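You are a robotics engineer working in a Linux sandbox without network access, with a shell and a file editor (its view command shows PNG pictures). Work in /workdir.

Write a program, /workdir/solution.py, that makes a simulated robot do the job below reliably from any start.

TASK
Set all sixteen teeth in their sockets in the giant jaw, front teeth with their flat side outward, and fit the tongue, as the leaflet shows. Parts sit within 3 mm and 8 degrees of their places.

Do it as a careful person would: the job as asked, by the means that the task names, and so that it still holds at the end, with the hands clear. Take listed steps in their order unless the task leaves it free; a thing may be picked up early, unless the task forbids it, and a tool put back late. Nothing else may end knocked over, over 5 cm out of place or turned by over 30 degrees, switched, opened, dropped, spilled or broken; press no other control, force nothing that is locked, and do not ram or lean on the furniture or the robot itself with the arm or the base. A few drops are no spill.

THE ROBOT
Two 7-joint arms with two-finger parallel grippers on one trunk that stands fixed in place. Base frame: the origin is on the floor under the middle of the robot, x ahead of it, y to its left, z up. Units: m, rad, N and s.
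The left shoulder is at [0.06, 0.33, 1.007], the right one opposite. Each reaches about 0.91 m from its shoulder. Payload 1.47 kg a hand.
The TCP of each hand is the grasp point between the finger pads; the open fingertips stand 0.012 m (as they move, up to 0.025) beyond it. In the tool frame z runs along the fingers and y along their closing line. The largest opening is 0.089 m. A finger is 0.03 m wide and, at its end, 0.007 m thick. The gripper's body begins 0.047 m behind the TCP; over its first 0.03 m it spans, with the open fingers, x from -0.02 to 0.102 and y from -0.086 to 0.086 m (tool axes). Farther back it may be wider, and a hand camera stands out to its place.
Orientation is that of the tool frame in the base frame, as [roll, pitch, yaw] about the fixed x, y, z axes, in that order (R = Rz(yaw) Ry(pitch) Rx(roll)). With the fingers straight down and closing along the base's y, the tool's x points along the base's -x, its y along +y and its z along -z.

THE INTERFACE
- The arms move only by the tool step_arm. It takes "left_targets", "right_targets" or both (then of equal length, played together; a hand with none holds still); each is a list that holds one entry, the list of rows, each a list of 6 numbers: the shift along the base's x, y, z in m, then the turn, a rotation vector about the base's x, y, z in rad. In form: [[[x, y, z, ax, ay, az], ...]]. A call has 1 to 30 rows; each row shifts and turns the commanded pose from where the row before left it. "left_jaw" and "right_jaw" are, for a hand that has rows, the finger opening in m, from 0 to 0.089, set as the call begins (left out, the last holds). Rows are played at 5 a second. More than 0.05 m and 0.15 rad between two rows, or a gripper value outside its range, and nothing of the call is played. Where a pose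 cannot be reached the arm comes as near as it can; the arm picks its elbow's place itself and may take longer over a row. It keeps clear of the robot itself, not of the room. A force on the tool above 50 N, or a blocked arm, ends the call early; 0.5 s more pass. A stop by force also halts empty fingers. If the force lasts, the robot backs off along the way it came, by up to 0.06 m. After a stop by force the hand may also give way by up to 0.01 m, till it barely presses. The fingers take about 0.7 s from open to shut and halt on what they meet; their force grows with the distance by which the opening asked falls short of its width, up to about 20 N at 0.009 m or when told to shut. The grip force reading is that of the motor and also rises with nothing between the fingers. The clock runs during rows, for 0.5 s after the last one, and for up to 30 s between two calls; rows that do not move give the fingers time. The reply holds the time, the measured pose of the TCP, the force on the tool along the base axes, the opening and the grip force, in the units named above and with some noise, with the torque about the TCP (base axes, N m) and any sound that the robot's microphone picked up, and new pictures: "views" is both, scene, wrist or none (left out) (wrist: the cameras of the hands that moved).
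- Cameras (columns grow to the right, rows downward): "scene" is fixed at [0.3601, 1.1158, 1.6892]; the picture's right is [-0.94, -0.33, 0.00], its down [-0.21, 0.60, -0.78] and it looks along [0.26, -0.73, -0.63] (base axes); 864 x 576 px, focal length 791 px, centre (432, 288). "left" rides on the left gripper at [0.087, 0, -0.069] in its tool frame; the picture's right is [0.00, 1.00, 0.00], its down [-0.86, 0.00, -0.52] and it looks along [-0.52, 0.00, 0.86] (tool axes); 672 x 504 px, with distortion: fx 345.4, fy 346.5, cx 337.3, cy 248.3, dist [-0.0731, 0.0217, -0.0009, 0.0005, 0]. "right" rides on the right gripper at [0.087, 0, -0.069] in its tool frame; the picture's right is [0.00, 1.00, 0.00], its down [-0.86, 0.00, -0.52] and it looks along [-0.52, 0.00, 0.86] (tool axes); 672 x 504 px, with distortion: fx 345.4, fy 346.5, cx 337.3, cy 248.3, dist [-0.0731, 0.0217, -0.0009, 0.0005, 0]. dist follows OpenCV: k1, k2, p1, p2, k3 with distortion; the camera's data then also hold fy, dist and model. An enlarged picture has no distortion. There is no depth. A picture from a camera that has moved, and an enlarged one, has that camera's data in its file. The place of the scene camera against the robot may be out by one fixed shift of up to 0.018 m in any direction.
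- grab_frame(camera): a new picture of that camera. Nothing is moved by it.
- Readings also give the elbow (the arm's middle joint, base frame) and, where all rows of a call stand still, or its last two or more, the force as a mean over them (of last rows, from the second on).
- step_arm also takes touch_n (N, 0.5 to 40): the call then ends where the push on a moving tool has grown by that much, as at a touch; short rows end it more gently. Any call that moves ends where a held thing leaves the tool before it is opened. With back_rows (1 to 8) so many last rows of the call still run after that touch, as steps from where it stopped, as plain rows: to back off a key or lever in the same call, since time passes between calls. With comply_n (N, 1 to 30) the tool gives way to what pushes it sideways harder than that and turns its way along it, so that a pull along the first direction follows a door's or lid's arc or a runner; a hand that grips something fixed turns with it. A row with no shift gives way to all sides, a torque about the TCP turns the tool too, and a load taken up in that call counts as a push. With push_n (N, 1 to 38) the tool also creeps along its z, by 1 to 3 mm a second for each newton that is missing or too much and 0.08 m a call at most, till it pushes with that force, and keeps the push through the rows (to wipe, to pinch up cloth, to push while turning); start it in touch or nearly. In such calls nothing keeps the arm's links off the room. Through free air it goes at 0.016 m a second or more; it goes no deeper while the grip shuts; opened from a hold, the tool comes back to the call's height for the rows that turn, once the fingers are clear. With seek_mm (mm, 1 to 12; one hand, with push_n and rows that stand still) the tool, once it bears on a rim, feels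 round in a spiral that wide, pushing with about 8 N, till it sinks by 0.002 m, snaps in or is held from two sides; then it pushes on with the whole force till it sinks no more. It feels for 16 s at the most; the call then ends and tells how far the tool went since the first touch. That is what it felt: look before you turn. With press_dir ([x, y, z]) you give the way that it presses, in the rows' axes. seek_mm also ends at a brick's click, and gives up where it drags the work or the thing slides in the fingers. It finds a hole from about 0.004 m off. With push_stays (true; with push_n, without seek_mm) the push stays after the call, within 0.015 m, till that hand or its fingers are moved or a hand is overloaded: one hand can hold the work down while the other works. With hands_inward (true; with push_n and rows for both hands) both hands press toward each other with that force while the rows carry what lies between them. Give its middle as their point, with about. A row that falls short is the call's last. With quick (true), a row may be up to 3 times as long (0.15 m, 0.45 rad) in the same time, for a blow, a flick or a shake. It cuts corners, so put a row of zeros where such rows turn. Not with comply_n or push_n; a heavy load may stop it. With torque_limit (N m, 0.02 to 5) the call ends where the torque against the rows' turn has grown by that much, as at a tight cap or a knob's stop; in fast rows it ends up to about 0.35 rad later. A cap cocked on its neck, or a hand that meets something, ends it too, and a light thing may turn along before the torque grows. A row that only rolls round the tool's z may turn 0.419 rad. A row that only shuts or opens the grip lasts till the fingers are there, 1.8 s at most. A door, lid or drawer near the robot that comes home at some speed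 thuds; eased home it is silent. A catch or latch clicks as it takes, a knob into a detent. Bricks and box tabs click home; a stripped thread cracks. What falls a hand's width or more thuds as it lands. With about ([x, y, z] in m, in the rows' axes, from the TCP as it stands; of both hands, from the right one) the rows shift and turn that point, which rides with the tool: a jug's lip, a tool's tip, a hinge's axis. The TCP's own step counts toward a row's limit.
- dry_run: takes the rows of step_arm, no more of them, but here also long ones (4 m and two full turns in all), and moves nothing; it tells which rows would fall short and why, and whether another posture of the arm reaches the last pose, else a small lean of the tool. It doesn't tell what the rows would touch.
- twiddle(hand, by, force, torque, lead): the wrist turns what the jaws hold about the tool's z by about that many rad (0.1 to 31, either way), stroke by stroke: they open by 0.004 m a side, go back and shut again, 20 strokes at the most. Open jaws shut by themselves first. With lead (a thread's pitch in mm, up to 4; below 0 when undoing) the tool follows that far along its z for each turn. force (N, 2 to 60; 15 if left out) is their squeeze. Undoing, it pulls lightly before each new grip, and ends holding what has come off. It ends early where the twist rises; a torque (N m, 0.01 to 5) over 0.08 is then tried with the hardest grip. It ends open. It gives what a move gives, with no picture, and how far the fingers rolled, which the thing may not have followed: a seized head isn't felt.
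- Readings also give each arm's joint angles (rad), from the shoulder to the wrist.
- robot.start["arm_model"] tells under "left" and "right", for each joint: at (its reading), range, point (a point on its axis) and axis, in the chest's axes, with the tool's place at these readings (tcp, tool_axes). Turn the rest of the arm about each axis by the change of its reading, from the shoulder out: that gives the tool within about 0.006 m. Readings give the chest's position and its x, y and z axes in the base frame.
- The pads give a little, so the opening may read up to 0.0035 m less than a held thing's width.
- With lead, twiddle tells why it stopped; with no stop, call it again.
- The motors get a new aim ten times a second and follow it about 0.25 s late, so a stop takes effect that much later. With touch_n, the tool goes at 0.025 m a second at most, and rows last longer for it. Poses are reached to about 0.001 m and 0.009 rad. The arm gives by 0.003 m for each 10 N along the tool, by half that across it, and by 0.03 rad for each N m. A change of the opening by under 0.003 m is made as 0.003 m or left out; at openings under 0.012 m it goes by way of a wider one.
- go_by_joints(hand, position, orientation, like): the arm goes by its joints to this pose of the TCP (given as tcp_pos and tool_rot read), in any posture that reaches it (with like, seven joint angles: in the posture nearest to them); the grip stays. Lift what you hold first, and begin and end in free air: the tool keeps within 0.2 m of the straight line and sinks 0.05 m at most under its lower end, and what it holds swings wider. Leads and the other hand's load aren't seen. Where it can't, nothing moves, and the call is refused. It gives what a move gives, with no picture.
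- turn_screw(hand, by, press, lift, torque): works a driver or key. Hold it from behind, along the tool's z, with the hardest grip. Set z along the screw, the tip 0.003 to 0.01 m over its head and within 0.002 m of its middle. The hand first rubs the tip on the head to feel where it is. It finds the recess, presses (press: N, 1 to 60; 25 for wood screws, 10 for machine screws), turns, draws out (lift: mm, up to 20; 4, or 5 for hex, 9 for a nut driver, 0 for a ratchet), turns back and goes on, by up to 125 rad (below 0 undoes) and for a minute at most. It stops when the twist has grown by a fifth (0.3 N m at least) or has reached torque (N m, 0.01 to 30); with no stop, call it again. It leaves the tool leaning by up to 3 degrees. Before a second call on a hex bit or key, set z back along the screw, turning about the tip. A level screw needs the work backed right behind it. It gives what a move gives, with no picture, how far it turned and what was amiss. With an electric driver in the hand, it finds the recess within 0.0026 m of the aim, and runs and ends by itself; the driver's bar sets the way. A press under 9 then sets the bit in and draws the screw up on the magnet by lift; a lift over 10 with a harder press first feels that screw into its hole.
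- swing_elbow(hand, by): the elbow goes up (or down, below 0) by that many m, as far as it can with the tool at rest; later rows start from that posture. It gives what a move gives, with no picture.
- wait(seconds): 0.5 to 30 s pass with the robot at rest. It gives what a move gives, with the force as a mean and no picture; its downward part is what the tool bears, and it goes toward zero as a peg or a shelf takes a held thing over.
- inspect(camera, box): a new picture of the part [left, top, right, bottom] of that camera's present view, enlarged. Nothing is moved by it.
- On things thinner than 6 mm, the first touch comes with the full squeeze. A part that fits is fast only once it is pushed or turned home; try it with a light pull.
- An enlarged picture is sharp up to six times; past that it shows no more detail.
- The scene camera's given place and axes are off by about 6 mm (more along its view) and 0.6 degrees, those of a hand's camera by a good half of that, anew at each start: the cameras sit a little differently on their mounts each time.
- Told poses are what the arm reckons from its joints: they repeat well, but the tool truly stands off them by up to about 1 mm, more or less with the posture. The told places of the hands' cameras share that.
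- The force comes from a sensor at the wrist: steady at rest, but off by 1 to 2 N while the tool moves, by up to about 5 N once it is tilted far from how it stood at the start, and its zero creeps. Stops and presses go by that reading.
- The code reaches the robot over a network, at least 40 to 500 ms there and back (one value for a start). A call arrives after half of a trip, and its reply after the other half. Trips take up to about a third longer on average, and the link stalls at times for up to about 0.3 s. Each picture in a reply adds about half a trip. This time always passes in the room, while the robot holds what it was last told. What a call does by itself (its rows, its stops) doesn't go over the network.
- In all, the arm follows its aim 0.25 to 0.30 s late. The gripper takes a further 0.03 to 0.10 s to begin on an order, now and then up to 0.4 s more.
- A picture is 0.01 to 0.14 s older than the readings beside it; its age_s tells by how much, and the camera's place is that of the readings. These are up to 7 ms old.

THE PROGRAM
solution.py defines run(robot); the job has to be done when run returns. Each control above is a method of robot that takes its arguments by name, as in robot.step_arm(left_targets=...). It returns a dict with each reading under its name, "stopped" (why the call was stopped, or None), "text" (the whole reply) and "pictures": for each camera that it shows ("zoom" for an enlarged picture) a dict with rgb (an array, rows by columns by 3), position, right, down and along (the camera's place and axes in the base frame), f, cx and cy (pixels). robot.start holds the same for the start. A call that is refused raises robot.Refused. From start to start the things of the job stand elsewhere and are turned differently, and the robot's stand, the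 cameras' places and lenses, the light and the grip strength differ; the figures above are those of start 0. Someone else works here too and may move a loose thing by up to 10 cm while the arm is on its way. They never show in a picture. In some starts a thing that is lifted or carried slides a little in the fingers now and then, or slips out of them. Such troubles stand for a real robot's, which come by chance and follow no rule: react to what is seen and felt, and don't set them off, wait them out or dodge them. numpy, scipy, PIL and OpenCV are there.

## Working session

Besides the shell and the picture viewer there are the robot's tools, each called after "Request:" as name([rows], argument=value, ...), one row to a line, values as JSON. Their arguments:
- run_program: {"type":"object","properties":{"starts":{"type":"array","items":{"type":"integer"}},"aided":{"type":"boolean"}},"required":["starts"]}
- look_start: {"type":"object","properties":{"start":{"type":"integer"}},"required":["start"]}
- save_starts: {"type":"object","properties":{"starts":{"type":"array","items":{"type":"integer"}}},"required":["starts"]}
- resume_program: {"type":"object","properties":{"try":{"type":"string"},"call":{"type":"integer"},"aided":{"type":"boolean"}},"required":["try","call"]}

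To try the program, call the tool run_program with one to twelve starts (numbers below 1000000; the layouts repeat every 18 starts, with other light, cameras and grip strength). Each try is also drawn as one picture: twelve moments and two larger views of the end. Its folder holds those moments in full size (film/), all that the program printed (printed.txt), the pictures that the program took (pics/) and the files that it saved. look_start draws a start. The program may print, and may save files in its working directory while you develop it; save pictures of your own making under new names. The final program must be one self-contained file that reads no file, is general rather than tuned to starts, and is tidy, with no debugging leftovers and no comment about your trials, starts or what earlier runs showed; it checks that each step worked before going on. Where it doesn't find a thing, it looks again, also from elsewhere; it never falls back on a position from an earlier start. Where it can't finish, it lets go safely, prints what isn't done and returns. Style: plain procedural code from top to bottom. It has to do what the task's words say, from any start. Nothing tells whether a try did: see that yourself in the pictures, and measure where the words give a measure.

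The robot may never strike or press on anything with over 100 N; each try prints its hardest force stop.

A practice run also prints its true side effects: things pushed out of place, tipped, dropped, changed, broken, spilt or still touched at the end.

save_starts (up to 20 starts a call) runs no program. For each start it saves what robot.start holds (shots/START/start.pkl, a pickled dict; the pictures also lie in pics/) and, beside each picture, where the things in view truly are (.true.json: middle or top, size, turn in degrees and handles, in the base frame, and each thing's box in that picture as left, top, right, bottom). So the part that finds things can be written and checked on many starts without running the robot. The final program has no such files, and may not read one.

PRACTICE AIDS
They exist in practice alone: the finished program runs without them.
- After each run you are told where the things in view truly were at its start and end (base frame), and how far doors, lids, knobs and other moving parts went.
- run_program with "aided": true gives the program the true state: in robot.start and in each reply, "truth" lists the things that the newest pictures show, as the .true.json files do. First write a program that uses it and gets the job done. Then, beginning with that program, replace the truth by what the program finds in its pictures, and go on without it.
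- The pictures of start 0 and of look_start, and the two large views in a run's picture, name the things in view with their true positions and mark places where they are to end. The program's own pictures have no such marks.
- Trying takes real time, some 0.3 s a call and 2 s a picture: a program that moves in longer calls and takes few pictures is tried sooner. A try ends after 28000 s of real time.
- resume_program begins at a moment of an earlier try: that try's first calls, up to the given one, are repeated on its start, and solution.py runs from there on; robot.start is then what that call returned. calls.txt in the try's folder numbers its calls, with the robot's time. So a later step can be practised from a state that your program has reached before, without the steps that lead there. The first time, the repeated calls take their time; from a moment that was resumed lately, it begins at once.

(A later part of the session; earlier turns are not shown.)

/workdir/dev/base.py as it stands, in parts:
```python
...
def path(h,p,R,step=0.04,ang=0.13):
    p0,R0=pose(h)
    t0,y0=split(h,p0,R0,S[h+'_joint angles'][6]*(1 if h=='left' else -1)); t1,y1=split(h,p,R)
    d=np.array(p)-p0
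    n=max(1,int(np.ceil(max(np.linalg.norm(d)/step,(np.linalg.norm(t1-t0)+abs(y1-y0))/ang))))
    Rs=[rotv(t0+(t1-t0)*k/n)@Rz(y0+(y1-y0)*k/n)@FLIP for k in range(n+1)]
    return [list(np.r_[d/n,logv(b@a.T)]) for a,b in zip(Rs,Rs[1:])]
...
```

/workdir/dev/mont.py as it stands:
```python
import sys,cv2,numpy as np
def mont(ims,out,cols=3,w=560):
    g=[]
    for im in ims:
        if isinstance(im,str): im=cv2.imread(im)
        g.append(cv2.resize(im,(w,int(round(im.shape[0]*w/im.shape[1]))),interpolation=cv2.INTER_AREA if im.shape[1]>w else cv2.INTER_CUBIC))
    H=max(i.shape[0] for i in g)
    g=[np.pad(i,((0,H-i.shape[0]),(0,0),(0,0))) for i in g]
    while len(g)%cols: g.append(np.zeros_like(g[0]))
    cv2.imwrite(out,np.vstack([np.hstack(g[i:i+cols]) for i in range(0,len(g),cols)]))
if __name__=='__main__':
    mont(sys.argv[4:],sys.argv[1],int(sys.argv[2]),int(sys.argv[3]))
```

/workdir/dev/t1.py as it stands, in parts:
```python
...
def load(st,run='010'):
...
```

```bash
cd /workdir; wc -l runs/012*/log.txt; head -75 runs/012_start7/log.txt | cut -c1-210
```

```text
  2463 runs/012_start5/log.txt
   332 runs/012_start7/log.txt
  2795 total
   2     9 SHORT right 2.0 mm 0.3 deg [ 585.4 -495.   960.1] lean 43 stretch 337 [ 0.6 -0.  -0.9  2.4 -0.2 -0.   0.2] time: 9.4
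left_tcp_pos: [0.5842, 0.0571, 0.9617]
left_tool_rot: [-3.14, -0.745, -0.478]
left_wrist_force: [-0.2, 0.1, -0.3]
left_moment: [-0.04, -0.05
  49    80 calibrated 0.64
  49    80 SURVEY jaw [734.8  74.  740.2] 0.7 trays [(array([ 676. , -182.7]), -7), (array([675.1, 336.2]), 0)] cimpmmpimpimpimc i97 p94 p93 c93 m93 i92 m92 i92 m88 i85 p83 m82 m78 p77 c76 m74 t72
  56    98 look inc [576.1 390.9   9.4] tilt 82 yaw 178 sc 1.00/0.85 moved 1.4 4 | true inc d [-1.2 -0.5  0.3] tilt 82 yaw 151
  63   111 look inc [ 643.  -206.4   45. ] tilt 0 yaw 173 sc 1.02/0.94 moved 0.8 3 | true inc d [-1.1 -0.6 -0. ] tilt 0 yaw 173
  63   111 plan cost 1.1
  63   111 PLAN incisor right pinch 2 across 0 deep 12 lean 15>15 jaw 1 lift 1.0
  65   115 pre inc [ 643.1 -206.7   45. ] tilt 0 yaw 173 sc 1.03/0.99 moved 0.3 0 | true inc d [-1.3 -0.4 -0. ] tilt 0 yaw 173
  67   120 gripped 18.0 of 18.1 [0.2, 0.0, -0.2]
  70   124 grip [ 0.2 -0.1 -0.2] [-0.1 -0.2 -0.1] 0.59 | true inc d [-0.3  0.1  0.7] tilt 1 yaw -165
  71   124 seat jaw [ 0.3 -0.2 -0. ] 0.91 233
  72   128 lowered, short 0.2 [0.1, -0.2, -0.3]
  75   131 sits 1 [-0.2  0.4  0.6] [-0.  -0.2 -0.1] 0.86 32
  82   146 look inc [644.7 362.7  45. ] tilt 2 yaw 174 sc 0.78/0.73 moved 0.9 3 | true inc d [-1.   0.  -0.1] tilt 0 yaw -180
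  82   146 plan cost 1.2
  82   146 PLAN incisor left pinch 1 across -8 deep 8 lean 6>7 jaw 3 lift 1.0
  84   152 pre inc [645.  362.8  45.8] tilt 2 yaw 175 sc 0.98/0.94 moved 0.8 1 | true inc d [-1.5 -0.  -0.8] tilt 0 yaw -180
  86   157 gripped 16.8 of 16.8 [0.0, 0.0, 0.2]
  89   163 grip [ 0.1 -0.4 -0.6] [-1.4  2.7  0.2] 0.47 | true inc d [-1.6 -0.5 -1.1] tilt 3 yaw -138
  90   163 seat jaw [0.3 0.4 0. ] 0.81 206
  91   167 stopped stopped in row 12 (left hand): the force on the tool changed by as much as was asked; the commanded pose now lies on the row's line, as far along as the tool got
  91   167 lowered, short 0.2 [0.1, -1.0, 0.4]
  94   170 sits 3 [-0.4  1.1  0.8] [-1.2 -0.4  1.8] 0.84 21
 101   185 look inc [ 715.6 -104.4   45.2] tilt 0 yaw 171 sc 1.00/0.92 moved 0.5 0 | true inc d [-0.8 -0.7 -0.2] tilt 0 yaw 173
 101   185 plan cost 1.5
 101   185 PLAN incisor right pinch 1 across -8 deep 8 lean 15>15 jaw 0 lift 1.0
 103   190 pre inc [ 715.4 -104.2   45.3] tilt 1 yaw 172 sc 1.03/0.97 moved 0.3 1 | true inc d [-0.4 -0.8 -0.3] tilt 0 yaw 173
 105   195 gripped 16.8 of 16.8 [0.2, -0.3, -0.2]
 108   199 grip [-0.   0.8 -0. ] [ 0.3 -0.3  0.3] 0.53 | true inc d [-1.2 -0.5  0.4] tilt 1 yaw 168
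 109   199 seat jaw [-1.  -0.4 -0. ] 0.86 226
 110   203 lowered, short 0.5 [0.5, -0.1, -0.3]
 113   206 sits 0 [ 0.4 -0.1  0.1] [ 0.1  0.5 -0.1] 0.98 22
 120   221 look inc [575.7 390.9   9.6] tilt 83 yaw -171 sc 0.91/0.76 moved 0.4 2 | true inc d [-0.9 -0.5 -0.1] tilt 82 yaw 151
 120   221 plan cost 13.0
 120   221 PLAN incisor left pinch 2 across -11 deep 3.5 lean 68>15 4 None lift 1.0
 122   226 pre inc [575.2 391.    9.4] tilt 83 yaw -175 sc 1.10/0.95 moved 0.6 1 | true inc d [-0.3 -0.6  0.1] tilt 82 yaw 151
 124   232 gripped 18.0 of 18.1 [-0.5, -0.3, -0.1]
 127   240 grip [ 0.3  0.1 -0.1] [-0.5 -1.1  1.2] 0.69 | true inc d [-1.5 -0.1  0.1] tilt 1 yaw 178
 128   240 seat 4 [ 1.2 -0.8 -0. ] 0.68 73
 129   243 lowered, short 0.2 [-0.1, -0.1, 0.1]
 137   256 look inc [644.2 362.5  45.4] tilt 2 yaw 178 sc 0.83/0.77 moved 2.0 3 | true inc d [-1.5  0.1 -0.5] tilt 0 yaw 179
 137   256 plan cost 1.1
 137   256 PLAN incisor left pinch 1 across -8 deep 8 lean 2>0 jaw 2 lift 1.0
 139   261 pre inc [644.7 362.8  45.5] tilt 1 yaw 178 sc 0.98/0.95 moved 0.6 1 | true inc d [-2.  -0.  -0.6] tilt 0 yaw 179
 141   266 gripped 16.8 of 16.8 [0.1, -0.4, 0.2]
 144   271 grip [-0.8  0.5  1.1] [ 1.4 -1.1 -0.6] 0.56 | true inc d [-0.4  1.   0.9] tilt 2 yaw 144
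 145   271 seat jaw [ 0.7 -0.7 -0. ] 0.81 190
 146   275 lowered, short 0.5 [-1.9, -1.6, 0.8]
 149   278 sits 2 [0.2 0.2 1.1] [-0.2  0.2 -0.6] 0.83 19
 156   291 look can [ 636.2 -261.    47.2] tilt 1 yaw 172 sc 1.01/0.93 moved 0.7 5 | true can d [-1.4 -0.9 -0.1] tilt 0 yaw 173
 156   291 plan cost 1.2
 156   291 PLAN canine right pinch 1 across -8 deep 8 lean 23>23 jaw 4 lift 1.0
 158   296 pre can [ 636.  -260.6   47. ] tilt 1 yaw 172 sc 1.01/0.97 moved 0.5 1 | true can d [-1.2 -1.5  0. ] tilt 0 yaw 173
 160   302 gripped 22.4 of 22.0 [0.4, -0.4, -0.3]
 163   307 grip [-1.8 -0.1  2. ] [0.7 0.1 0.7] 0.44 | true can d [-0.3 -0.1  3.4] tilt 1 yaw 130
 164   307 seat jaw [-0.6  0.8  0. ] 0.86 214
 164   307 plan cost 0.4
 166   309 grip [ 0.2 -0.  -0.1] [0.5 0.3 0.4] 0.45 | true can d [-0.5  0.3  3. ] tilt 0 yaw 130
 167   309 seat jaw [0. 0. 0.] 0.86 220
 168   313 lowered, short -0.1 [0.3, -0.1, -0.6]
 171   316 sits 4 [ 0.4  0.1 -0.3] [-0.2  0.4 -1.2] 0.98 26
 178   330 look can [704.6 417.8  48.6] tilt 2 yaw 176 sc 0.87/0.81 moved 1.2 2 | true can d [-1.1 -0.9 -1.5] tilt 0 yaw -180
 178   330 plan cost 0.8
 178   330 PLAN canine left pinch 0 across -4 deep 8 lean 7>7 jaw 5 lift 1.0
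 180   336 pre can [704.5 417.7  48.1] tilt 2 yaw 177 sc 1.00/0.97 moved 0.5 1 | true can d [-0.9 -0.8 -1. ] tilt 0 yaw -180
 182   342 gripped 22.0 of 22.4 [0.1, 0.0, 0.5]
 185   347 grip [ 0.2 -0.1  0.3] [-1.6  0.7 -0.6] 0.50 | true can d [-0.9 -1.   0.3] tilt 2 yaw -124
 186   347 seat jaw [ 0.5 -0.3 -0. ] 0.86 173
 187   351 lowered, short 0.0 [0.3, -0.4, -0.1]
 190   354 sits 5 [-0.1  0.5 -0.1] [-0.6 -0.1  0.5] 0.86 24
 196   365 look pre [645.  307.6  43.5] tilt 0 yaw -178 sc 0.79/0.73 moved 0.6 2 | true pre d [-1.  -0.6 -0.6] tilt 0 yaw -180
```

```bash
cd /workdir; grep -n "^ *[0-9]" runs/012_start7/log.txt | sed -n '150,300p' | grep -v "plan cost\| pre \|seat jaw" | cut -d: -f2- | cut -c1-190 | tail -n +12 | head -90
```

```text
 345   653 seat 5 [-1.5 -0.6 -0. ] 0.86 87
 346   656 stopped stopped in row 10 (right hand): the force on the tool changed by as much as was asked; the commanded pose now lies on the row's line, as far along as the tool got
 346   656 lowered, short 16.9 [0.0, 0.4, 0.2]
 346   656 FAIL at [ 0.6 -0.2  0.8]
 349   664 grip [ 2.5  0.7 -1.2] [  0.1 -37.5   0.6] 0.40 | true mol d [ 9.1  0.5 -2.9] tilt 13 yaw 77
 350   664 LOST
 380   693 SURVEY jaw [734.9  74.  740. ] 0.6 trays [(array([ 674.8, -182.7]), -7), (array([675.8, 336. ]), 0)] cicmmimcipimc m93 m92 m78 t71
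 387   709 look mol [ 695.3 -267.9   41.5] tilt 0 yaw 173 sc 1.01/0.93 moved 0.3 2 | true mol d [ 5.7 53.9  0.4] tilt 0 yaw 173
 387   709 PLAN molar right pinch 1 across 8 deep 8 lean 22>22 jaw 11 lift 1.0
 391   720 gripped 29.2 of 29.5 [0.3, 0.3, 0.4]
 396   730 lowered, short 0.5 [-1.1, 0.2, 1.1]
 399   734 sits 11 [ 0.5 -0.  -0.7] [0.  0.6 0.6] 0.63 22
 405   746 look mol [ 701.7 -213.3   41.5] tilt 0 yaw 173 sc 1.01/0.95 moved 0.4 1 | true mol d [-0.7 -0.7  0.5] tilt 0 yaw 173
 405   746 PLAN molar right pinch 1 across -8 deep 8 lean 30>30 jaw 13 lift 1.0
 409   757 gripped 29.2 of 29.5 [0.2, -0.6, 0.1]
 412   764 grip [ 0.5  0.5 -0.4] [-1.   0.7 -0.3] 0.40 | true mol d [-1.7  0.6 -0. ] tilt 2 yaw 83
 414   767 lowered, short 0.1 [0.2, -2.3, 0.3]
 417   771 sits 13 [-0.2  0.3  0.5] [-0.3 -0.3  0.1] 0.99 26
 424   784 look mol [814.9 424.   37.6] tilt 0 yaw -177 sc 0.92/0.79 moved 0.6 1 | true mol d [-0.9 -1.  -0.7] tilt 0 yaw -177
 424   784 PLAN molar left pinch 2 across 0 deep 8 lean 22>23 4 None lift 1.0
 428   793 gripped 33.2 of 33.8 [0.0, -0.1, -0.4]
 431   798 grip [ 0.7 -0.4 -0.6] [0.  0.1 0.6] 0.55 | true mol d [-1.6 -1.  -1.2] tilt 1 yaw -180
 432   798 seat 4 [-0.8 -0.4  0. ] 0.63 145
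 433   802 lowered, short 0.7 [-0.1, -0.2, -0.6]
 441   813 look mol [644.7 252.8  42.7] tilt 0 yaw 179 sc 0.83/0.78 moved 1.1 1 | true mol d [-0.7 -0.8 -0.7] tilt 0 yaw -179
 441   813 PLAN molar left pinch 1 across -8 deep 8 lean 30>30 jaw 14 lift 1.0
 445   824 gripped 29.2 of 29.5 [-0.2, -0.3, -0.2]
 448   832 grip [0.6 0.2 0.1] [-0.5  9.1 -0.3] 0.34 | true mol d [-2.6 -0.6 -1.6] tilt 1 yaw -87
 450   836 stopped stopped in row 12 (left hand): the force on the tool changed by as much as was asked; the commanded pose now lies on the row's line, as far along as the tool got
 450   836 lowered, short 2.4 [-0.7, 0.3, -0.9]
 453   839 sits 14 [-0.2 -0.4  1.6] [ 0.4 -0.3  0.4] 0.99 27
 483   865 SURVEY jaw [735.2  73.9 740. ] 0.6 trays [(array([ 675. , -182.7]), -7), (array([676. , 336.2]), 0)] cipmmpicimpimc t70
 513   896 SURVEY jaw [735.   74.1 740. ] 0.6 trays [(array([ 675. , -182.8]), -7), (array([675.5, 336. ]), 0)] cipcimpicimc t72
 543   926 SURVEY jaw [735.2  74.  740. ] 0.6 trays [(array([ 675. , -182.6]), -7), (array([675.6, 336.2]), 0)] cicmmpimpicic t70
 568   952 SHORT right 2.2 mm 0.2 deg [ 782.1 -348.6  965.7] lean 31 stretch 546 [-0.5  0.6  0.7  1.5 -0.6  0.6  0.4] time: 952.1
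 573   955 SURVEY jaw [735.   74.1 740. ] 0.6 trays [(array([ 675. , -182.7]), -7), (array([675.2, 336.3]), 0)] cicmcimcimcimc t73
 603   989 SURVEY jaw [735.2  74.  740. ] 0.6 trays [(array([ 675.1, -182.9]), -7), (array([675.8, 336. ]), 0)] cicmmcimcipic t73
 633  1019 SURVEY jaw [735.5  74.1 740. ] 0.5 trays [(array([ 675.2, -182.8]), -7), (array([676.1, 336.4]), 0)] cimpmmpimcimpimc t76
 663  1050 SURVEY jaw [735.2  74.1 740. ] 0.6 trays [(array([ 675.1, -182.8]), -7), (array([675.6, 336.1]), 0)] cimpmmpimpimcimc t72
 693  1082 SURVEY jaw [735.2  74.1 740. ] 0.6 trays [(array([ 675.1, -182.6]), -7), (array([675.7, 336.3]), 0)] cicmcipimcimc t72
 694  1088 SHORT left 2.4 mm 0.2 deg [585.7  57.2 961. ] lean 43 stretch 377 [ 2.3 -1.6 -1.3  2.2 -2.   1.3  0.9] time: 1088.0
 723  1114 SURVEY jaw [735.1  74.  740. ] 0.6 trays [(array([ 675.1, -182.7]), -7), (array([675.1, 336.3]), 0)] cimcmpimcimcimc t72
 753  1144 SURVEY jaw [735.3  74.2 740. ] 0.6 trays [(array([ 675.1, -182.7]), -7), (array([675.9, 336.1]), 0)] cimcmmcimcipic t75
 783  1175 SURVEY jaw [735.4  74.1 740.1] 0.5 trays [(array([ 675.1, -182.7]), -7), (array([676.1, 336.4]), 0)] cimpmmpimcipimc t74
 813  1206 SURVEY jaw [735.1  74.3 740. ] 0.6 trays [(array([ 675.2, -182.6]), -7), (array([675.5, 336.3]), 0)] cimpmmpimcicimc t72
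 843  1235 SURVEY jaw [735.3  74.1 740. ] 0.6 trays [(array([ 675.1, -182.5]), -7), (array([675.5, 336.3]), 0)] cimcmcipicic t70
 859  1255 SHORT right 2.4 mm 0.5 deg [758.1  65.5 965.7] lean 31 stretch 624 [-2.1 -1.4  1.4  0.9  1.8  1.3 -0.4] time: 1254.6
 859  1255 SHORT left 2.5 mm 0.3 deg [784.7 635.  966.7] lean 31 stretch 608 [ 2.2 -1.5 -1.2  1.  -1.9  1.4  0.5] time: 1254.6
 862  1258 SHORT right 3.4 mm 0.6 deg [784.2 -62.7 965.7] lean 31 stretch 594 [-2.1 -1.4  1.4  1.1  1.8  1.3 -0.5] time: 1257.8
 862  1258 SHORT left 3.9 mm 0.2 deg [782.6 491.5 966.7] lean 31 stretch 564 [ 2.2 -1.5 -1.2  1.4 -1.9  1.4  0.6] time: 1257.8
 873  1267 SURVEY jaw [734.9  74.2 740. ] 0.6 trays [(array([ 675.1, -182.5]), -7), (array([675. , 336.3]), 0)] cimcmpimcimcimc t72
 903  1299 SURVEY jaw [735.2  74.2 740. ] 0.7 trays [(array([ 675.1, -182.7]), -7), (array([675.8, 336.1]), 0)] cimcmmc'imcimpic t73
 933  1331 SURVEY jaw [735.3  74.1 740.1] 0.6 trays [(array([ 675.2, -182.6]), -7), (array([675.9, 336.5]), 0)] cimpmcimcimpimc t74
 963  1362 SURVEY jaw [735.   74.3 740. ] 0.6 trays [(array([ 675.1, -182.5]), -7), (array([675.4, 336.2]), 0)] cimpmcimcimcimc t73
 970  1376 look ton [780.5 336.   35.9] tilt 2 yaw -90 sc 0.76/0.73 moved 0.8 2 | true mol d [  33.3 -181.1   16.4] tilt 0 yaw -87
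 970  1376 PLAN tongue left pinch 2 across -4 deep 8 lean 19>18 jaw 16 lift 1.0
 974  1388 gripped 46.8 of 47.6 [0.1, 0.2, -0.3]
 977  1394 grip [-0.7 -0.1  1.2] [ -0.1 -17.1  -2. ] 0.16 | true mol d [-14.2  69.4 -34.9] tilt 0 yaw 105
 979  1398 stopped stopped in row 12 (left hand): the force on the tool changed by as much as was asked; the commanded pose now lies on the row's line, as far along as the tool got
 979  1398 lowered, short 3.6 [-1.8, -1.6, -1.8]
 982  1402 sits 16 [-0.2  0.6 -0.1] [-0.8 -0.3  0.5] 0.40 32
 988  1410 look ton [761.9  74.2  48.4] tilt 0 yaw -180 sc 0.42/0.35 moved 1.2 1 | true mol d [-17.9  69.8   3.8] tilt 0 yaw 105
 994  1418 look ton [761.7  74.2  48.7] tilt 0 yaw -180 sc 0.34/0.29 moved 1.4 0 | true mol d [-17.7  69.8   3.5] tilt 0 yaw 105
1024  1447 SURVEY jaw [735.2  74.2 740. ] 0.6 trays [(array([ 675.1, -182.6]), -7), (array([675.5, 336.3]), 0)] cicmmcimpimcimc 
1025  1452 SHORT left 2.0 mm 0.3 deg [585.7  57.2 961. ] lean 43 stretch 377 [ 2.3 -1.6 -1.3  2.2 -2.   1.3  0.9] time: 1452.3
1054  1477 SURVEY jaw [734.9  74.2 740. ] 0.6 trays [(array([ 674.9, -182.5]), -7), (array([675. , 336.4]), 0)] cimcpimcimcimc 
1072  1524 check jaw 0.47
1072  1524 sits 1 [-0.3  0.6  0.5] [-0.5 -0.4 -0.4] 0.83 62
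1072  1524 sits 7 [ 0.3 -0.2  0.2] [0.1 0.3 0.4] 0.81 125
1072  1524 sits 9 [ 0.2 -0.   0.4] [ 0.1  0.2 -0.6] 0.73 132
1072  1524 sits 4 [ 0.3  0.4 -0. ] [-0.3  0.4  1.7] 0.73 133
1072  1524 sits 2 [0.  0.4 0.5] [-0.  -0.3 -1.3] 0.72 138
1072  1524 sits 0 [0.3 0.  0.3] [-0.1  0.2 -0.4] 0.79 72
1072  1524 sits 3 [0.3 0.2 0.7] [0.  0.2 1.3] 0.75 95
1072  1524 sits 6 [-0.5 -0.   0.2] [ 0.2 -0.5  0. ] 0.76 123
1072  1524 sits 12 [-0.6 -0.1  0.5] [ 0.2 -0.6 -0.8] 0.84 144
1072  1524 sits 8 [-0.4  0.6  0.1] [-0.4 -0.4 -0.6] 0.77 126
1072  1524 sits 5 [0.1 0.3 0. ] [-0.5 -0.3  1.2] 0.74 129
1072  1524 sits 10 [-0.5  0.2  0.5] [-0.1 -0.5 -0.1] 0.80 174
1072  1524 sits 13 [ 0.4 -0.1  0.5] [0.1 0.6 0.7] 0.77 186
1072  1524 sits 11 [ 0.5 -0.3  0.3] [0.4 0.7 0.1] 0.75 172
1072  1524 sits 14 [ 0.  -0.1  0.7] [ 0.1 -0.1  0. ] 0.75 163
1090  1570 check jaw 0.46
1090  1570 sits 1 [-0.4  0.4  0.6] [-0.3 -0.4 -0.8] 0.84 63
1090  1570 sits 7 [ 0.1 -0.2  0.4] [0.2 0.  1. ] 0.78 122
1090  1570 sits 9 [ 0.1 -0.1  0.3] [ 0.2  0.1 -2.3] 0.69 128
1090  1570 sits 4 [0.5 0.4 0. ] [-0.3  0.7  1.3] 0.71 137
1090  1570 sits 2 [0.2 0.5 0.2] [-0.1  0.1 -0.7] 0.70 138
1090  1570 sits 0 [ 0.5 -0.   0.2] [ 0.   0.3 -0.6] 0.74 69
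1090  1570 sits 3 [0.4 0.1 0.5] [-0.1  0.3  1.5] 0.73 97
```

```bash
cd /workdir; grep "^ *[0-9]" runs/012_start5/log.txt | grep -v "plan cost" | cut -c1-190 | head -70
```

```text
   2     9 SHORT right 2.7 mm 0.1 deg [ 585.2 -494.9  960.4] lean 43 stretch 337 [ 0.9 -0.1 -1.3  2.4 -0.6 -0.   0.5] time: 9.0
  49    76 calibrated 0.46
  49    76 SURVEY jaw [717.  121.  740.7] 3.0 trays [(array([ 706.7, -131.5]), 2), (array([673.9, 385.9]), 0)] cimpmmpimpimpimc i104 i96 m95 c95 p94 p89 i89 m88 p88 m87 m86 p85 m84 i82 m80 c
  55    90 look inc [ 621.4 -210.2   40.8] tilt 0 yaw 12 sc 1.06/0.89 moved 0.2 1 | true inc d [-0.3 -0.8 -0.9] tilt 0 yaw 11
  55    90 PLAN incisor right pinch 1 across -8 deep 8 lean 23>23 jaw 0 lift 1.0
  56    94 SHORT right 59.5 mm 12.5 deg [ 621.7 -211.   835.7] lean 23 stretch 509 [ 3.1 -1.2 -1.9  0.9  1.7 -1.7 -1.2] time: 94.5
  56    94 FAIL at [ 0.6 -0.2  0.8]
  62   104 look inc [ 621.4 -210.2   40.2] tilt 0 yaw 11 sc 1.13/0.95 moved 0.7 1 | true inc d [-0.2 -0.8 -0.2] tilt 0 yaw 11
  62   104 PLAN incisor right pinch 1 across 8 deep 8 lean 23>23 jaw 0 lift 1.0
  63   108 SHORT right 88.6 mm 44.2 deg [ 621.6 -211.1  835. ] lean 23 stretch 511 [ 2.9 -1.2 -1.6  1.4  1.6 -1.6 -3.1] time: 108.1
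  63   108 FAIL at [ 0.6 -0.2  0.8]
  69   117 look inc [ 621.4 -210.1   40.7] tilt 0 yaw 11 sc 1.13/0.95 moved 0.6 0 | true inc d [-0.2 -0.9 -0.8] tilt 0 yaw 11
  69   117 PLAN incisor left pinch 1 across -8 deep 5.5 lean 30>30 jaw 0 lift 1.0
  72   126 pre inc [ 622.6 -210.8   41.3] tilt 0 yaw 11 sc 1.03/0.98 moved 1.6 1 | true inc d [-1.6 -0.2 -1.3] tilt 0 yaw 11
  74   131 gripped 16.7 of 16.8 [-1.3, 1.0, 2.1]
  78   141 grip [-0.5  1.6 -0.2] [ -0.1 -28.5   0.2] 0.49 | true inc d [-1.   7.5 -2.2] tilt 1 yaw 169
  79   141 seat jaw [-0.6 -1.2  0. ] 0.87 203
  81   144 grip [-2.6  0.2  3. ] [-0.6 15.2 -0.8] 0.52 | true inc d [-1.5  3.5  5.6] tilt 28 yaw 170
  82   144 seat jaw [-0.1 -0.2  0. ] 0.87 134
  84   147 grip [ 0.2 -0.1 -0.1] [-0.1 -0.2 -0.2] 0.59 | true inc d [-1.2  4.5  4.3] tilt 13 yaw 169
  85   147 seat jaw [0.3 0.4 0. ] 0.89 167
  86   149 stopped stopped in row 9 (left hand): the force on the tool changed by as much as was asked; the commanded pose now lies on the row's line, as far along as the tool got
  86   149 lowered, short 18.7 [0.4, -1.0, -2.5]
  86   149 FAIL at [0.6 0.1 0.8]
  89   152 grip [-0.2 -0.4 -0. ] [ 0.1  0.8 -0. ] 0.60 | true inc d [-0.9  4.4  4.7] tilt 14 yaw 169
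  90   152 seat jaw [-0.4 -0.   0. ] 0.89 164
  91   155 stopped stopped in row 9 (left hand): the force on the tool changed by as much as was asked; the commanded pose now lies on the row's line, as far along as the tool got
  91   155 lowered, short 18.9 [0.1, -0.7, -2.8]
  91   155 FAIL at [0.6 0.1 0.8]
  94   160 grip [-0.1  0.2 -0. ] [ 0.2 -0.8  0.1] 0.53 | true inc d [-1.9  4.   4.5] tilt 13 yaw -180
  95   160 seat 4 [-0.6 -1.3  0. ] 0.52 52
  96   163 stopped stopped in row 11 (left hand): the force on the tool changed by as much as was asked; the commanded pose now lies on the row's line, as far along as the tool got
  96   163 lowered, short 13.3 [0.2, -0.8, -2.9]
  96   163 FAIL at [0.7 0.4 0.8]
  99   168 grip [-2.5  0.4  2.9] [-0.3 -0.1 -0.4] 0.61 | true inc d [-1.3  4.1  8.5] tilt 14 yaw 169
 100   168 seat jaw [ 0.  -0.1  0. ] 0.88 164
 102   170 grip [ 0.2 -0.1  0.1] [-0.1 -0.4 -0.3] 0.60 | true inc d [-1.9  4.2  8.7] tilt 14 yaw 169
 103   170 seat jaw [0.3 0.1 0. ] 0.89 178
 104   173 stopped stopped in row 12 (left hand): the force on the tool changed by as much as was asked; the commanded pose now lies on the row's line, as far along as the tool got
 104   173 lowered, short 4.2 [0.0, -0.8, -2.8]
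 104   173 FAIL at [0.6 0.1 0.8]
 107   177 grip [-0.1 -0.2 -0.4] [-0.1  0.9 -0. ] 0.60 | true inc d [-1.2  3.8  8.3] tilt 15 yaw 169
 108   177 seat jaw [-0.3 -0.2  0. ] 0.88 175
 109   180 stopped stopped in row 12 (left hand): the force on the tool changed by as much as was asked; the commanded pose now lies on the row's line, as far along as the tool got
 109   180 lowered, short 5.0 [0.3, -0.7, -2.5]
 109   180 FAIL at [0.6 0.1 0.8]
 110   182 LOST
 123   196 SHORT right 72.6 mm 5.3 deg [558.4 149.5 960.4] lean 43 stretch 475 [ 3.1 -1.1 -1.6  1.6  1.5 -1.1 -2.1] time: 196.1
 123   196 SHORT left 36.7 mm 3.4 deg [557.3 699.9 961. ] lean 43 stretch 404 [-0.1  0.1 -0.4  2.3  0.5  0.  -0.4] time: 196.1
 126   198 SHORT right 178.6 mm 12.7 deg [730.6 120.6 966. ] lean 31 stretch 630 [ 3.1 -1.1 -1.6  1.6  1.5 -1.1 -2.1] time: 198.1
 126   198 SHORT left 167.3 mm 11.1 deg [756.1 691.8 966.7] lean 31 stretch 607 [-0.1  0.2 -0.4  2.1  0.5  0.1 -0.4] time: 198.1
 129   200 SHORT right 208.5 mm 18.0 deg [755.3  -5.7 966. ] lean 31 stretch 590 [ 3.1 -1.1 -1.6  1.6  1.5 -1.1 -2.1] time: 200.2
 129   200 SHORT left 169.7 mm 15.1 deg [753.4 547.9 966.7] lean 31 stretch 551 [-0.   0.3 -0.5  2.   0.4  0.2 -0.3] time: 200.2
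 132   203 SHORT right 118.9 mm 10.5 deg [ 753.  -149.2  966. ] lean 31 stretch 540 [ 3.1 -1.2 -1.6  1.   1.6 -1.2 -2.5] time: 203.1
 132   203 SHORT left 79.4 mm 7.4 deg [751.8 405.3 966.7] lean 31 stretch 521 [ 0.2  0.4 -0.4  1.8  0.3  0.4 -0.2] time: 203.1
 135   206 SHORT right 44.5 mm 4.0 deg [ 751.9 -291.7  966. ] lean 31 stretch 518 [ 3.1 -1.2 -1.6  0.5  1.6 -1.3 -2.8] time: 206.1
 138   208 SHORT right 135.7 mm 11.5 deg [ 752.4 -433.9  966. ] lean 31 stretch 525 [ 3.  -1.2 -1.6  0.4  1.6 -1.3 -2.9] time: 207.7
 138   208 SHORT left 71.0 mm 5.7 deg [753.  120.6 966.7] lean 31 stretch 548 [ 0.4  0.5 -0.2  1.6  0.2  0.5 -0.1] time: 207.7
 140   208 SURVEY jaw [717.1 121.1 740.1] 2.9 trays [(array([ 706.6, -131.7]), 2), (array([674.8, 386.1]), 0)] cimpmmpimpimpimc m98 p94 i92 p92 m88 p87 m85 m85 p84 i81 c80 t78 i77 m76 m75 c6
 141   219 SHORT left 2.5 mm 0.3 deg [ 415.9  510.1 1026.7] lean 31 stretch 282 [ 0.  -0.7 -0.5  2.6 -0.5  0.7  0.4] time: 218.6
 147   227 look inc [ 639.7 -183.    40.5] tilt 0 yaw 119 sc 1.11/0.94 moved 0.3 2 | true inc d [ 0.2 -0.9 -0.5] tilt 0 yaw 120
 147   227 PLAN incisor right pinch 2 across 0 deep 12 lean 15>15 jaw 1 lift 1.0
 148   231 SHORT right 65.2 mm 18.7 deg [ 637.  -178.2  838.1] lean 15 stretch 512 [ 3.1 -1.3 -1.6  1.1  1.5 -1.7 -1.4] time: 231.3
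 148   231 FAIL at [ 0.6 -0.2  0.8]
 154   240 look inc [ 639.9 -183.    40.2] tilt 1 yaw 119 sc 1.11/0.95 moved 0.3 1 | true inc d [-0.1 -0.7 -0.3] tilt 0 yaw 120
 154   240 PLAN incisor right pinch 1 across -8 deep 5.5 lean 23>22 jaw 0 lift 1.0
 156   244 pre inc [ 640.  -183.2   40.7] tilt 0 yaw 120 sc 1.07/0.98 moved 0.5 1 | true inc d [-0.  -0.7 -0.8] tilt 0 yaw 120
 158   248 gripped 16.7 of 16.8 [0.0, -0.8, -0.2]
 160   252 SHORT right 209.7 mm 32.2 deg [635.6 126.2 857.5] lean 22 stretch 596 [ 3.1 -1.3 -1.6  1.   1.7 -1.4 -3.1] time: 251.7
 161   252 grip [-0.1 -0.7  0.3] [-0.6 -0.1  0.4] 0.52 | true inc d [ 0.1 -0.2  0.2] tilt 2 yaw 137
```

```bash
cd /workdir; cat > dev/rp.py <<'E'
import sys; sys.path.insert(0,'/workdir/dev')
import pickle,cv2,numpy as np
def calls(run,decode=False):
    out=[]
    with open(f'/workdir/runs/{run}/calls.pkl','rb') as f:
        while 1:
            try: out.append(pickle.load(f))
            except Exception: break
    return out
def pic(c):
    p=dict(list(c[2]['pictures'].values())[0]); p['rgb']=cv2.imdecode(p['rgb'],1); return p
E
python - <<'E'
import sys; sys.path.insert(0,'/workdir/dev')
from rp import *
np.set_printoptions(suppress=True,linewidth=200,precision=2)
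C=calls('012_start5')
am=C[0][2]['arm_model']
for h in am:
    print(h,{k:v for k,v in am[h].items() if k!='joints'} if isinstance(am[h],dict) else am[h])
    for j in am[h].get('joints',[]): print('  ',j)
for i,(n,a,r) in enumerate(C[:66]):
    if n in('step_arm','start'): print(i,' | '.join(f"{np.array(r[h+'_tcp_pos'])} {np.round(r[h+'_joint angles'],1)} e{np.array(r[h+'_elbow'])}" for h in ('left','right')))
E
```

```text
left {'at': [-0.99955, -0.2625, 0.12078, 1.94988, 0.03142, 1.45229, 2.25531], 'range': [[-3.05433, 3.05433], [-2.02458, 2.05949], [-3.05433, 3.05433], [-0.05236, 3.15905], [-3.05433, 3.05433], [-1.65806, 3.10669], [-3.05433, 3.05433]], 'point': [[0.06, 0.33, 0.0], [0.06, 0.33, 0.0], [0.0189, 0.266, 0.283], [0.0514, 0.305, 0.2965], [0.2741, 0.574, 0.333], [0.2741, 0.574, 0.333], [0.3221, 0.633, 0.236]], 'axis': [[0.0, 0.0, -1.0], [-0.8413, 0.5406, 0.0], [0.1403, 0.2183, -0.9657], [-0.7722, 0.6346, 0.0313], [-0.6276, -0.7695, 0.118], [-0.7749, 0.6321, 0.0001], [0.0, -0.0002, 1.0]], 'slides': [False, False, False, False, False, False, False], 'tcp': [0.3221, 0.633, 0.0862], 'tool_axes': [[-1.0, -0.0002, 0.0], [-0.0002, 1.0, 0.0002], [0.0, 0.0002, -1.0]]}
right {'at': [1.88949, -0.65066, -1.26868, 2.05547, -0.63321, 1.35734, -2.29598], 'range': [[-3.05433, 3.05433], [-2.02458, 2.05949], [-3.05433, 3.05433], [-0.05236, 3.15905], [-3.05433, 3.05433], [-1.65806, 3.10669], [-3.05433, 3.05433]], 'point': [[0.06, -0.33, 0.0], [0.06, -0.33, 0.0], [0.1156, -0.4985, 0.2331], [0.1593, -0.471, 0.2426], [0.4244, -0.241, 0.2313], [0.4244, -0.241, 0.2313], [0.4748, -0.184, 0.1344]], 'axis': [[0.0, 0.0, 1.0], [-0.9496, -0.3134, 0.0], [0.1898, -0.5752, 0.7957], [-0.5206, 0.6281, 0.5783], [0.6481, 0.7317, -0.2112], [-0.7486, 0.6631, -0.0001], [0.0005, 0.0004, -1.0]], 'slides':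 [False, False, False, False, False, False, False], 'tcp': [0.4749, -0.184, -0.0154], 'tool_axes': [[-1.0, -0.0002, -0.0005], [-0.0002, 1.0, 0.0004], [0.0005, 0.0004, -1.0]]}
0 [0.32 0.63 1.09] [-1.  -0.3  0.1  2.   0.   1.5  2.3] e[0.05 0.31 1.3 ] | [ 0.47 -0.18  0.99] [ 1.9 -0.7 -1.3  2.1 -0.6  1.4 -2.3] e[ 0.16 -0.47  1.25]
1 [0.55 0.14 0.98] [ 0.1 -0.2  0.3  2.4  0.4  0.2  0.1] e[0.06 0.31 1.3 ] | [ 0.57 -0.46  0.97] [ 0.8 -0.2 -1.1  2.4 -0.8  0.2  0.3] e[ 0.07 -0.39  1.3 ]
2 [0.58 0.06 0.96] [ 0.2  0.1  0.3  2.3 -0.3 -0.   0.2] e[0.14 0.3  1.29] | [ 0.58 -0.49  0.96] [ 0.9 -0.1 -1.3  2.4 -0.6 -0.   0.5] e[ 0.1  -0.36  1.3 ]
5 [0.58 0.2  0.96] [ 0.1 -0.1  0.2  2.5  0.1 -0.1 -0.1] e[0.09 0.32 1.3 ] | [ 0.58 -0.35  0.96] [ 0.7 -0.1 -0.9  2.5 -0.8 -0.   0.7] e[ 0.08 -0.36  1.3 ]
8 [0.58 0.35 0.96] [-0.1 -0.1  0.1  2.5  0.  -0.  -0. ] e[0.08 0.33 1.3 ] | [ 0.58 -0.2   0.96] [ 1.1 -0.1 -1.   2.5 -0.6 -0.   0.5] e[ 0.1  -0.34  1.3 ]
11 [0.58 0.49 0.96] [-0.3 -0.  -0.   2.5 -0.  -0.1  0. ] e[0.1  0.34 1.3 ] | [ 0.59 -0.06  0.96] [ 1.2  0.1 -0.7  2.3  0.7  0.  -0.6] e[ 0.12 -0.26  1.29]
14 [0.59 0.64 0.96] [-0.4  0.2 -0.1  2.2  0.1  0.  -0.1] e[0.15 0.37 1.29] | [0.59 0.09 0.96] [ 1.2  0.4 -0.5  1.9  0.8  0.1 -0.6] e[ 0.14 -0.19  1.26]
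17 [0.78 0.64 0.97] [-0.4  0.8 -0.   1.1  0.   0.7 -0. ] e[0.28 0.42 1.18] | [0.76 0.07 0.97] [ 0.8  1.  -0.6  0.9  0.6  0.8 -0.2] e[ 0.27 -0.16  1.14]
20 [0.78 0.49 0.97] [-0.2  0.6  0.   1.4 -0.   0.6  0. ] e[0.26 0.38 1.22] | [ 0.78 -0.06  0.97] [ 0.8  0.8 -0.6  1.2  0.6  0.8 -0.3] e[ 0.26 -0.19  1.18]
23 [0.78 0.35 0.97] [-0.1  0.5  0.1  1.5 -0.1  0.5  0.1] e[0.25 0.34 1.23] | [ 0.78 -0.21  0.97] [ 0.7  0.7 -0.7  1.5  0.7  0.7 -0.4] e[ 0.25 -0.21  1.21]
26 [0.78 0.21 0.97] [ 0.1  0.6  0.1  1.5 -0.1  0.6  0.1] e[0.26 0.31 1.23] | [ 0.78 -0.35  0.97] [ 0.6  0.7 -0.8  1.5  0.7  0.7 -0.4] e[ 0.26 -0.25  1.21]
29 [0.78 0.06 0.97] [ 0.2  0.7  0.2  1.2 -0.2  0.7  0.1] e[0.28 0.27 1.19] | [ 0.78 -0.49  0.97] [ 0.4  0.8 -0.8  1.4  0.8  0.7 -0.4] e[ 0.29 -0.29  1.2 ]
32 [0.78 0.06 0.97] [ 0.2  0.7  0.2  1.2 -0.2  0.7  0.1] e[0.28 0.27 1.19] | [ 0.42 -0.51  1.03] [ 1.9  0.8 -2.5  2.6  0.7  0.8 -0.6] e[ 0.02 -0.15  1.24]
33 [0.73 0.15 0.92] [ 0.3  0.8 -0.1  1.   0.1  1.3  1.3] e[0.3  0.26 1.17] | [ 0.42 -0.51  1.03] [ 1.9  0.8 -2.5  2.6  0.7  0.8 -0.6] e[ 0.02 -0.15  1.24]
35 [0.68 0.13 0.88] [ 0.2  0.4  0.1  2.  -0.2  0.2  0.2] e[0.23 0.29 1.25] | [ 0.42 -0.51  1.03] [ 1.9  0.8 -2.5  2.6  0.7  0.8 -0.6] e[ 0.02 -0.15  1.24]
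37 [0.7  0.08 0.92] [ 0.1  0.9  0.4  1.  -0.3  1.3 -1.2] e[0.31 0.27 1.16] | [ 0.42 -0.51  1.03] [ 1.9  0.8 -2.5  2.6  0.7  0.8 -0.6] e[ 0.02 -0.15  1.24]
39 [0.59 0.16 0.94] [ 0.9  0.2 -0.6  2.6 -0.2 -0.7  0.2] e[0.15 0.26 1.28] | [ 0.42 -0.51  1.03] [ 1.9  0.8 -2.5  2.6  0.7  0.8 -0.6] e[ 0.02 -0.15  1.24]
41 [0.42 0.51 1.03] [-0.6 -0.7  0.2  2.6  0.2  0.6 -0.1] e[-0.05  0.24  1.27] | [ 0.42 -0.51  1.03] [ 1.9  0.8 -2.5  2.6  0.7  0.8 -0.6] e[ 0.02 -0.15  1.24]
42 [0.42 0.51 1.03] [-0.6 -0.7  0.2  2.6  0.2  0.6 -0.1] e[-0.05  0.24  1.27] | [0.71 0.07 0.91] [ 1.   1.1 -1.1  0.9  1.   1.2  1. ] e[ 0.25 -0.12  1.11]
44 [0.42 0.51 1.03] [-0.6 -0.7  0.2  2.6  0.2  0.6 -0.1] e[-0.05  0.24  1.27] | [0.69 0.1  0.88] [ 1.2  1.  -0.9  1.3  1.1  0.7 -0.6] e[ 0.2  -0.1   1.14]
46 [0.42 0.51 1.03] [-0.6 -0.7  0.2  2.6  0.2  0.6 -0.1] e[-0.05  0.24  1.27] | [0.67 0.13 0.92] [ 1.   1.  -0.8  0.9  0.8  1.1 -1.6] e[ 0.23 -0.12  1.13]
48 [0.42 0.51 1.03] [-0.6 -0.7  0.2  2.6  0.2  0.6 -0.1] e[-0.05  0.24  1.27] | [0.61 0.05 0.94] [ 1.5  0.6 -0.9  1.9  2.4  0.3 -2. ] e[ 0.12 -0.15  1.23]
50 [0.42 0.51 1.03] [-0.6 -0.7  0.2  2.6  0.2  0.6 -0.1] e[-0.05  0.24  1.27] | [ 0.53 -0.09  0.9 ] [ 0.7  0.2  0.1  2.1  2.2 -0.4 -1.8] e[ 0.15 -0.25  1.28]
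52 [0.42 0.51 1.03] [-0.6 -0.7  0.2  2.6  0.2  0.6 -0.1] e[-0.05  0.24  1.27] | [ 0.46 -0.24  0.9 ] [ 0.7 -0.2 -0.2  2.6  2.1 -0.2 -1.9] e[ 0.06 -0.34  1.3 ]
54 [0.42 0.51 1.03] [-0.6 -0.7  0.2  2.6  0.2  0.6 -0.1] e[-0.05  0.24  1.27] | [ 0.59 -0.36  0.9 ] [ 1.9 -0.6 -1.7  2.1  2.  -0.5 -2.4] e[ 0.17 -0.47  1.25]
56 [0.42 0.51 1.03] [-0.6 -0.7  0.2  2.6  0.2  0.6 -0.1] e[-0.05  0.24  1.27] | [ 0.62 -0.23  0.89] [ 3.1 -1.2 -1.9  0.9  1.7 -1.7 -1.2] e[ 0.34 -0.3   1.09]
57 [0.42 0.51 1.03] [-0.6 -0.7  0.2  2.6  0.2  0.6 -0.1] e[-0.05  0.24  1.27] | [ 0.59 -0.36  0.9 ] [ 1.9 -1.2 -1.4  2.1  1.5 -1.  -2.2] e[ 0.2  -0.56  1.13]
59 [0.42 0.51 1.03] [-0.6 -0.7  0.2  2.6  0.2  0.6 -0.1] e[-0.05  0.24  1.27] | [ 0.46 -0.24  0.9 ] [ 2.  -1.1 -1.3  2.7  1.4 -1.2 -1.6] e[ 0.21 -0.54  1.17]
61 [0.42 0.51 1.03] [-0.6 -0.7  0.2  2.6  0.2  0.6 -0.1] e[-0.05  0.24  1.27] | [ 0.53 -0.09  0.9 ] [ 2.7 -0.9 -1.6  2.1  1.4 -1.2 -1.5] e[ 0.3  -0.38  1.18]
63 [0.42 0.51 1.03] [-0.6 -0.7  0.2  2.6  0.2  0.6 -0.1] e[-0.05  0.24  1.27] | [ 0.58 -0.16  0.9 ] [ 2.9 -1.2 -1.6  1.4  1.6 -1.6 -3.1] e[ 0.34 -0.34  1.1 ]
64 [0.42 0.51 1.03] [-0.6 -0.7  0.2  2.6  0.2  0.6 -0.1] e[-0.05  0.24  1.27] | [ 0.53 -0.09  0.9 ] [ 2.7 -1.  -1.6  2.1  1.4 -1.2 -1.5] e[ 0.31 -0.38  1.17]
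```

```bash
cd /workdir; python - <<'E'
import sys; sys.path.insert(0,'/workdir/dev')
from rp import *
from mont import mont
C=calls('012_start7')
ims=[pic(C[i])[ 'rgb'][...,::-1] for i in (70,89,108,127,163,185,344,349,412,448,977,982)]
mont(ims,'v/a.png',4,448)
E
grep "^ *[0-9]" runs/012_start7/log.txt | awk '$1>=330 && $1<=346' | cut -c1-200; grep " grip " runs/012_start7/log.txt | cut -c1-130
```

```text
 330   624 grip [ 0.4  0.2 -0.9] [0.1 0.1 0. ] 0.49 | true mol d [-0.9  2.6 -1.5] tilt 10 yaw 77
 331   624 seat jaw [-0.  -0.2  0. ] 0.82 107
 332   628 stopped stopped in row 9 (right hand): the force on the tool changed by as much as was asked; the commanded pose now lies on the row's line, as far along as the tool got
 332   628 lowered, short 21.7 [0.6, -0.1, 0.8]
 332   628 FAIL at [0.7 0.  0.8]
 333   629 plan cost 6.9
 335   635 grip [-1.4  0.3  2.3] [ 0.6 -0.1 -0.4] 0.48 | true mol d [-1.9 -0.3  0.7] tilt 9 yaw 173
 336   635 seat 5 [-0.4  0.2 -0. ] 0.88 86
 336   635 plan cost 6.9
 338   638 grip [ 0.4 -0.1 -0.2] [ 1.  -0.2 -0.2] 0.49 | true mol d [-1.6 -0.9  0.7] tilt 9 yaw 173
 339   638 seat 5 [-0.1  0.2 -0. ] 0.88 85
 340   642 stopped stopped in row 11 (right hand): the force on the tool changed by as much as was asked; the commanded pose now lies on the row's line, as far along as the tool got
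 340   642 lowered, short 10.2 [0.2, -0.6, -0.3]
 340   642 FAIL at [ 0.6 -0.2  0.8]
 341   643 plan cost 7.8
 344   653 grip [-0.3 -0.3 -1.4] [0.  0.6 0.8] 0.46 | true mol d [ 1.9 -0.1  0.4] tilt 11 yaw -7
 345   653 seat 5 [-1.5 -0.6 -0. ] 0.86 87
 346   656 stopped stopped in row 10 (right hand): the force on the tool changed by as much as was asked; the commanded pose now lies on the row's line, as far along as the tool got
 346   656 lowered, short 16.9 [0.0, 0.4, 0.2]
 346   656 FAIL at [ 0.6 -0.2  0.8]
  70   124 grip [ 0.2 -0.1 -0.2] [-0.1 -0.2 -0.1] 0.59 | true inc d [-0.3  0.1  0.7] tilt 1 yaw -165
  89   163 grip [ 0.1 -0.4 -0.6] [-1.4  2.7  0.2] 0.47 | true inc d [-1.6 -0.5 -1.1] tilt 3 yaw -138
 108   199 grip [-0.   0.8 -0. ] [ 0.3 -0.3  0.3] 0.53 | true inc d [-1.2 -0.5  0.4] tilt 1 yaw 168
 127   240 grip [ 0.3  0.1 -0.1] [-0.5 -1.1  1.2] 0.69 | true inc d [-1.5 -0.1  0.1] tilt 1 yaw 178
 144   271 grip [-0.8  0.5  1.1] [ 1.4 -1.1 -0.6] 0.56 | true inc d [-0.4  1.   0.9] tilt 2 yaw 144
 163   307 grip [-1.8 -0.1  2. ] [0.7 0.1 0.7] 0.44 | true can d [-0.3 -0.1  3.4] tilt 1 yaw 130
 166   309 grip [ 0.2 -0.  -0.1] [0.5 0.3 0.4] 0.45 | true can d [-0.5  0.3  3. ] tilt 0 yaw 130
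 185   347 grip [ 0.2 -0.1  0.3] [-1.6  0.7 -0.6] 0.50 | true can d [-0.9 -1.   0.3] tilt 2 yaw -124
 203   382 grip [-0.8  1.4  0. ] [1.1 1.4 0.5] 0.45 | true pre d [-1.4  0.8 -0.6] tilt 2 yaw -64
 222   420 grip [-0.5 -0.3 -0.5] [ 1.1 -0.9  0.4] 0.50 | true pre d [-0.9  0.2  0.1] tilt 2 yaw 64
 241   460 grip [-0.9 -1.   0.9] [-1.6  4.9 -0.6] 0.42 | true pre d [-0.4 -1.4  0. ] tilt 6 yaw -67
 244   462 grip [ 0.1  0.5 -0.9] [-0.9  2.2 -0.3] 0.40 | true pre d [-0.7 -0.9 -1. ] tilt 4 yaw -68
 263   502 grip [ 0.1 -0.6 -0.3] [-0.3 -0.4  0.4] 0.48 | true pre d [-1.  -0.  -0.2] tilt 0 yaw 70
 282   539 grip [0.5 0.3 0.2] [-1.6 20.5 -0.3] 0.33 | true mol d [-6.2 -1.2 -0.8] tilt 3 yaw 104
 300   574 grip [ 0.2 -1.   0. ] [ 1.  15.7  0.5] 0.34 | true mol d [-4.1 -2.4 -1.3] tilt 3 yaw -81
 319   611 grip [ 1.   0.1 -3.5] [ -0.6 -36.   -1.4] 0.42 | true mol d [ 7.6 -0.  -2.2] tilt 8 yaw 78
 322   615 grip [ 0.7 -0.3  0.6] [ 0.  36.3 -0.8] 0.47 | true mol d [-0.4  1.6 -0.3] tilt 41 yaw 77
 325   618 grip [ 0.5  0.2 -1. ] [-0.2  0.2 -0. ] 0.51 | true mol d [-0.5  1.8 -0.7] tilt 10 yaw 77
 330   624 grip [ 0.4  0.2 -0.9] [0.1 0.1 0. ] 0.49 | true mol d [-0.9  2.6 -1.5] tilt 10 yaw 77
 335   635 grip [-1.4  0.3  2.3] [ 0.6 -0.1 -0.4] 0.48 | true mol d [-1.9 -0.3  0.7] tilt 9 yaw 173
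 338   638 grip [ 0.4 -0.1 -0.2] [ 1.  -0.2 -0.2] 0.49 | true mol d [-1.6 -0.9  0.7] tilt 9 yaw 173
 344   653 grip [-0.3 -0.3 -1.4] [0.  0.6 0.8] 0.46 | true mol d [ 1.9 -0.1  0.4] tilt 11 yaw -7
 349   664 grip [ 2.5  0.7 -1.2] [  0.1 -37.5   0.6] 0.40 | true mol d [ 9.1  0.5 -2.9] tilt 13 yaw 77
 394   727 grip [-1.2  1.1 -0.3] [ 0.  -3.1 -0.2] 0.59 | true pre d [-30.5   7.3 -39.6] tilt 0 yaw 70
 412   764 grip [ 0.5  0.5 -0.4] [-1.   0.7 -0.3] 0.40 | true mol d [-1.7  0.6 -0. ] tilt 2 yaw 83
 431   798 grip [ 0.7 -0.4 -0.6] [0.  0.1 0.6] 0.55 | true mol d [-1.6 -1.  -1.2] tilt 1 yaw -180
 448   832 grip [0.6 0.2 0.1] [-0.5  9.1 -0.3] 0.34 | true mol d [-2.6 -0.6 -1.6] tilt 1 yaw -87
 977  1394 grip [-0.7 -0.1  1.2] [ -0.1 -17.1  -2. ] 0.16 | true mol d [-14.2  69.4 -34.9] tilt 0 yaw 105
```

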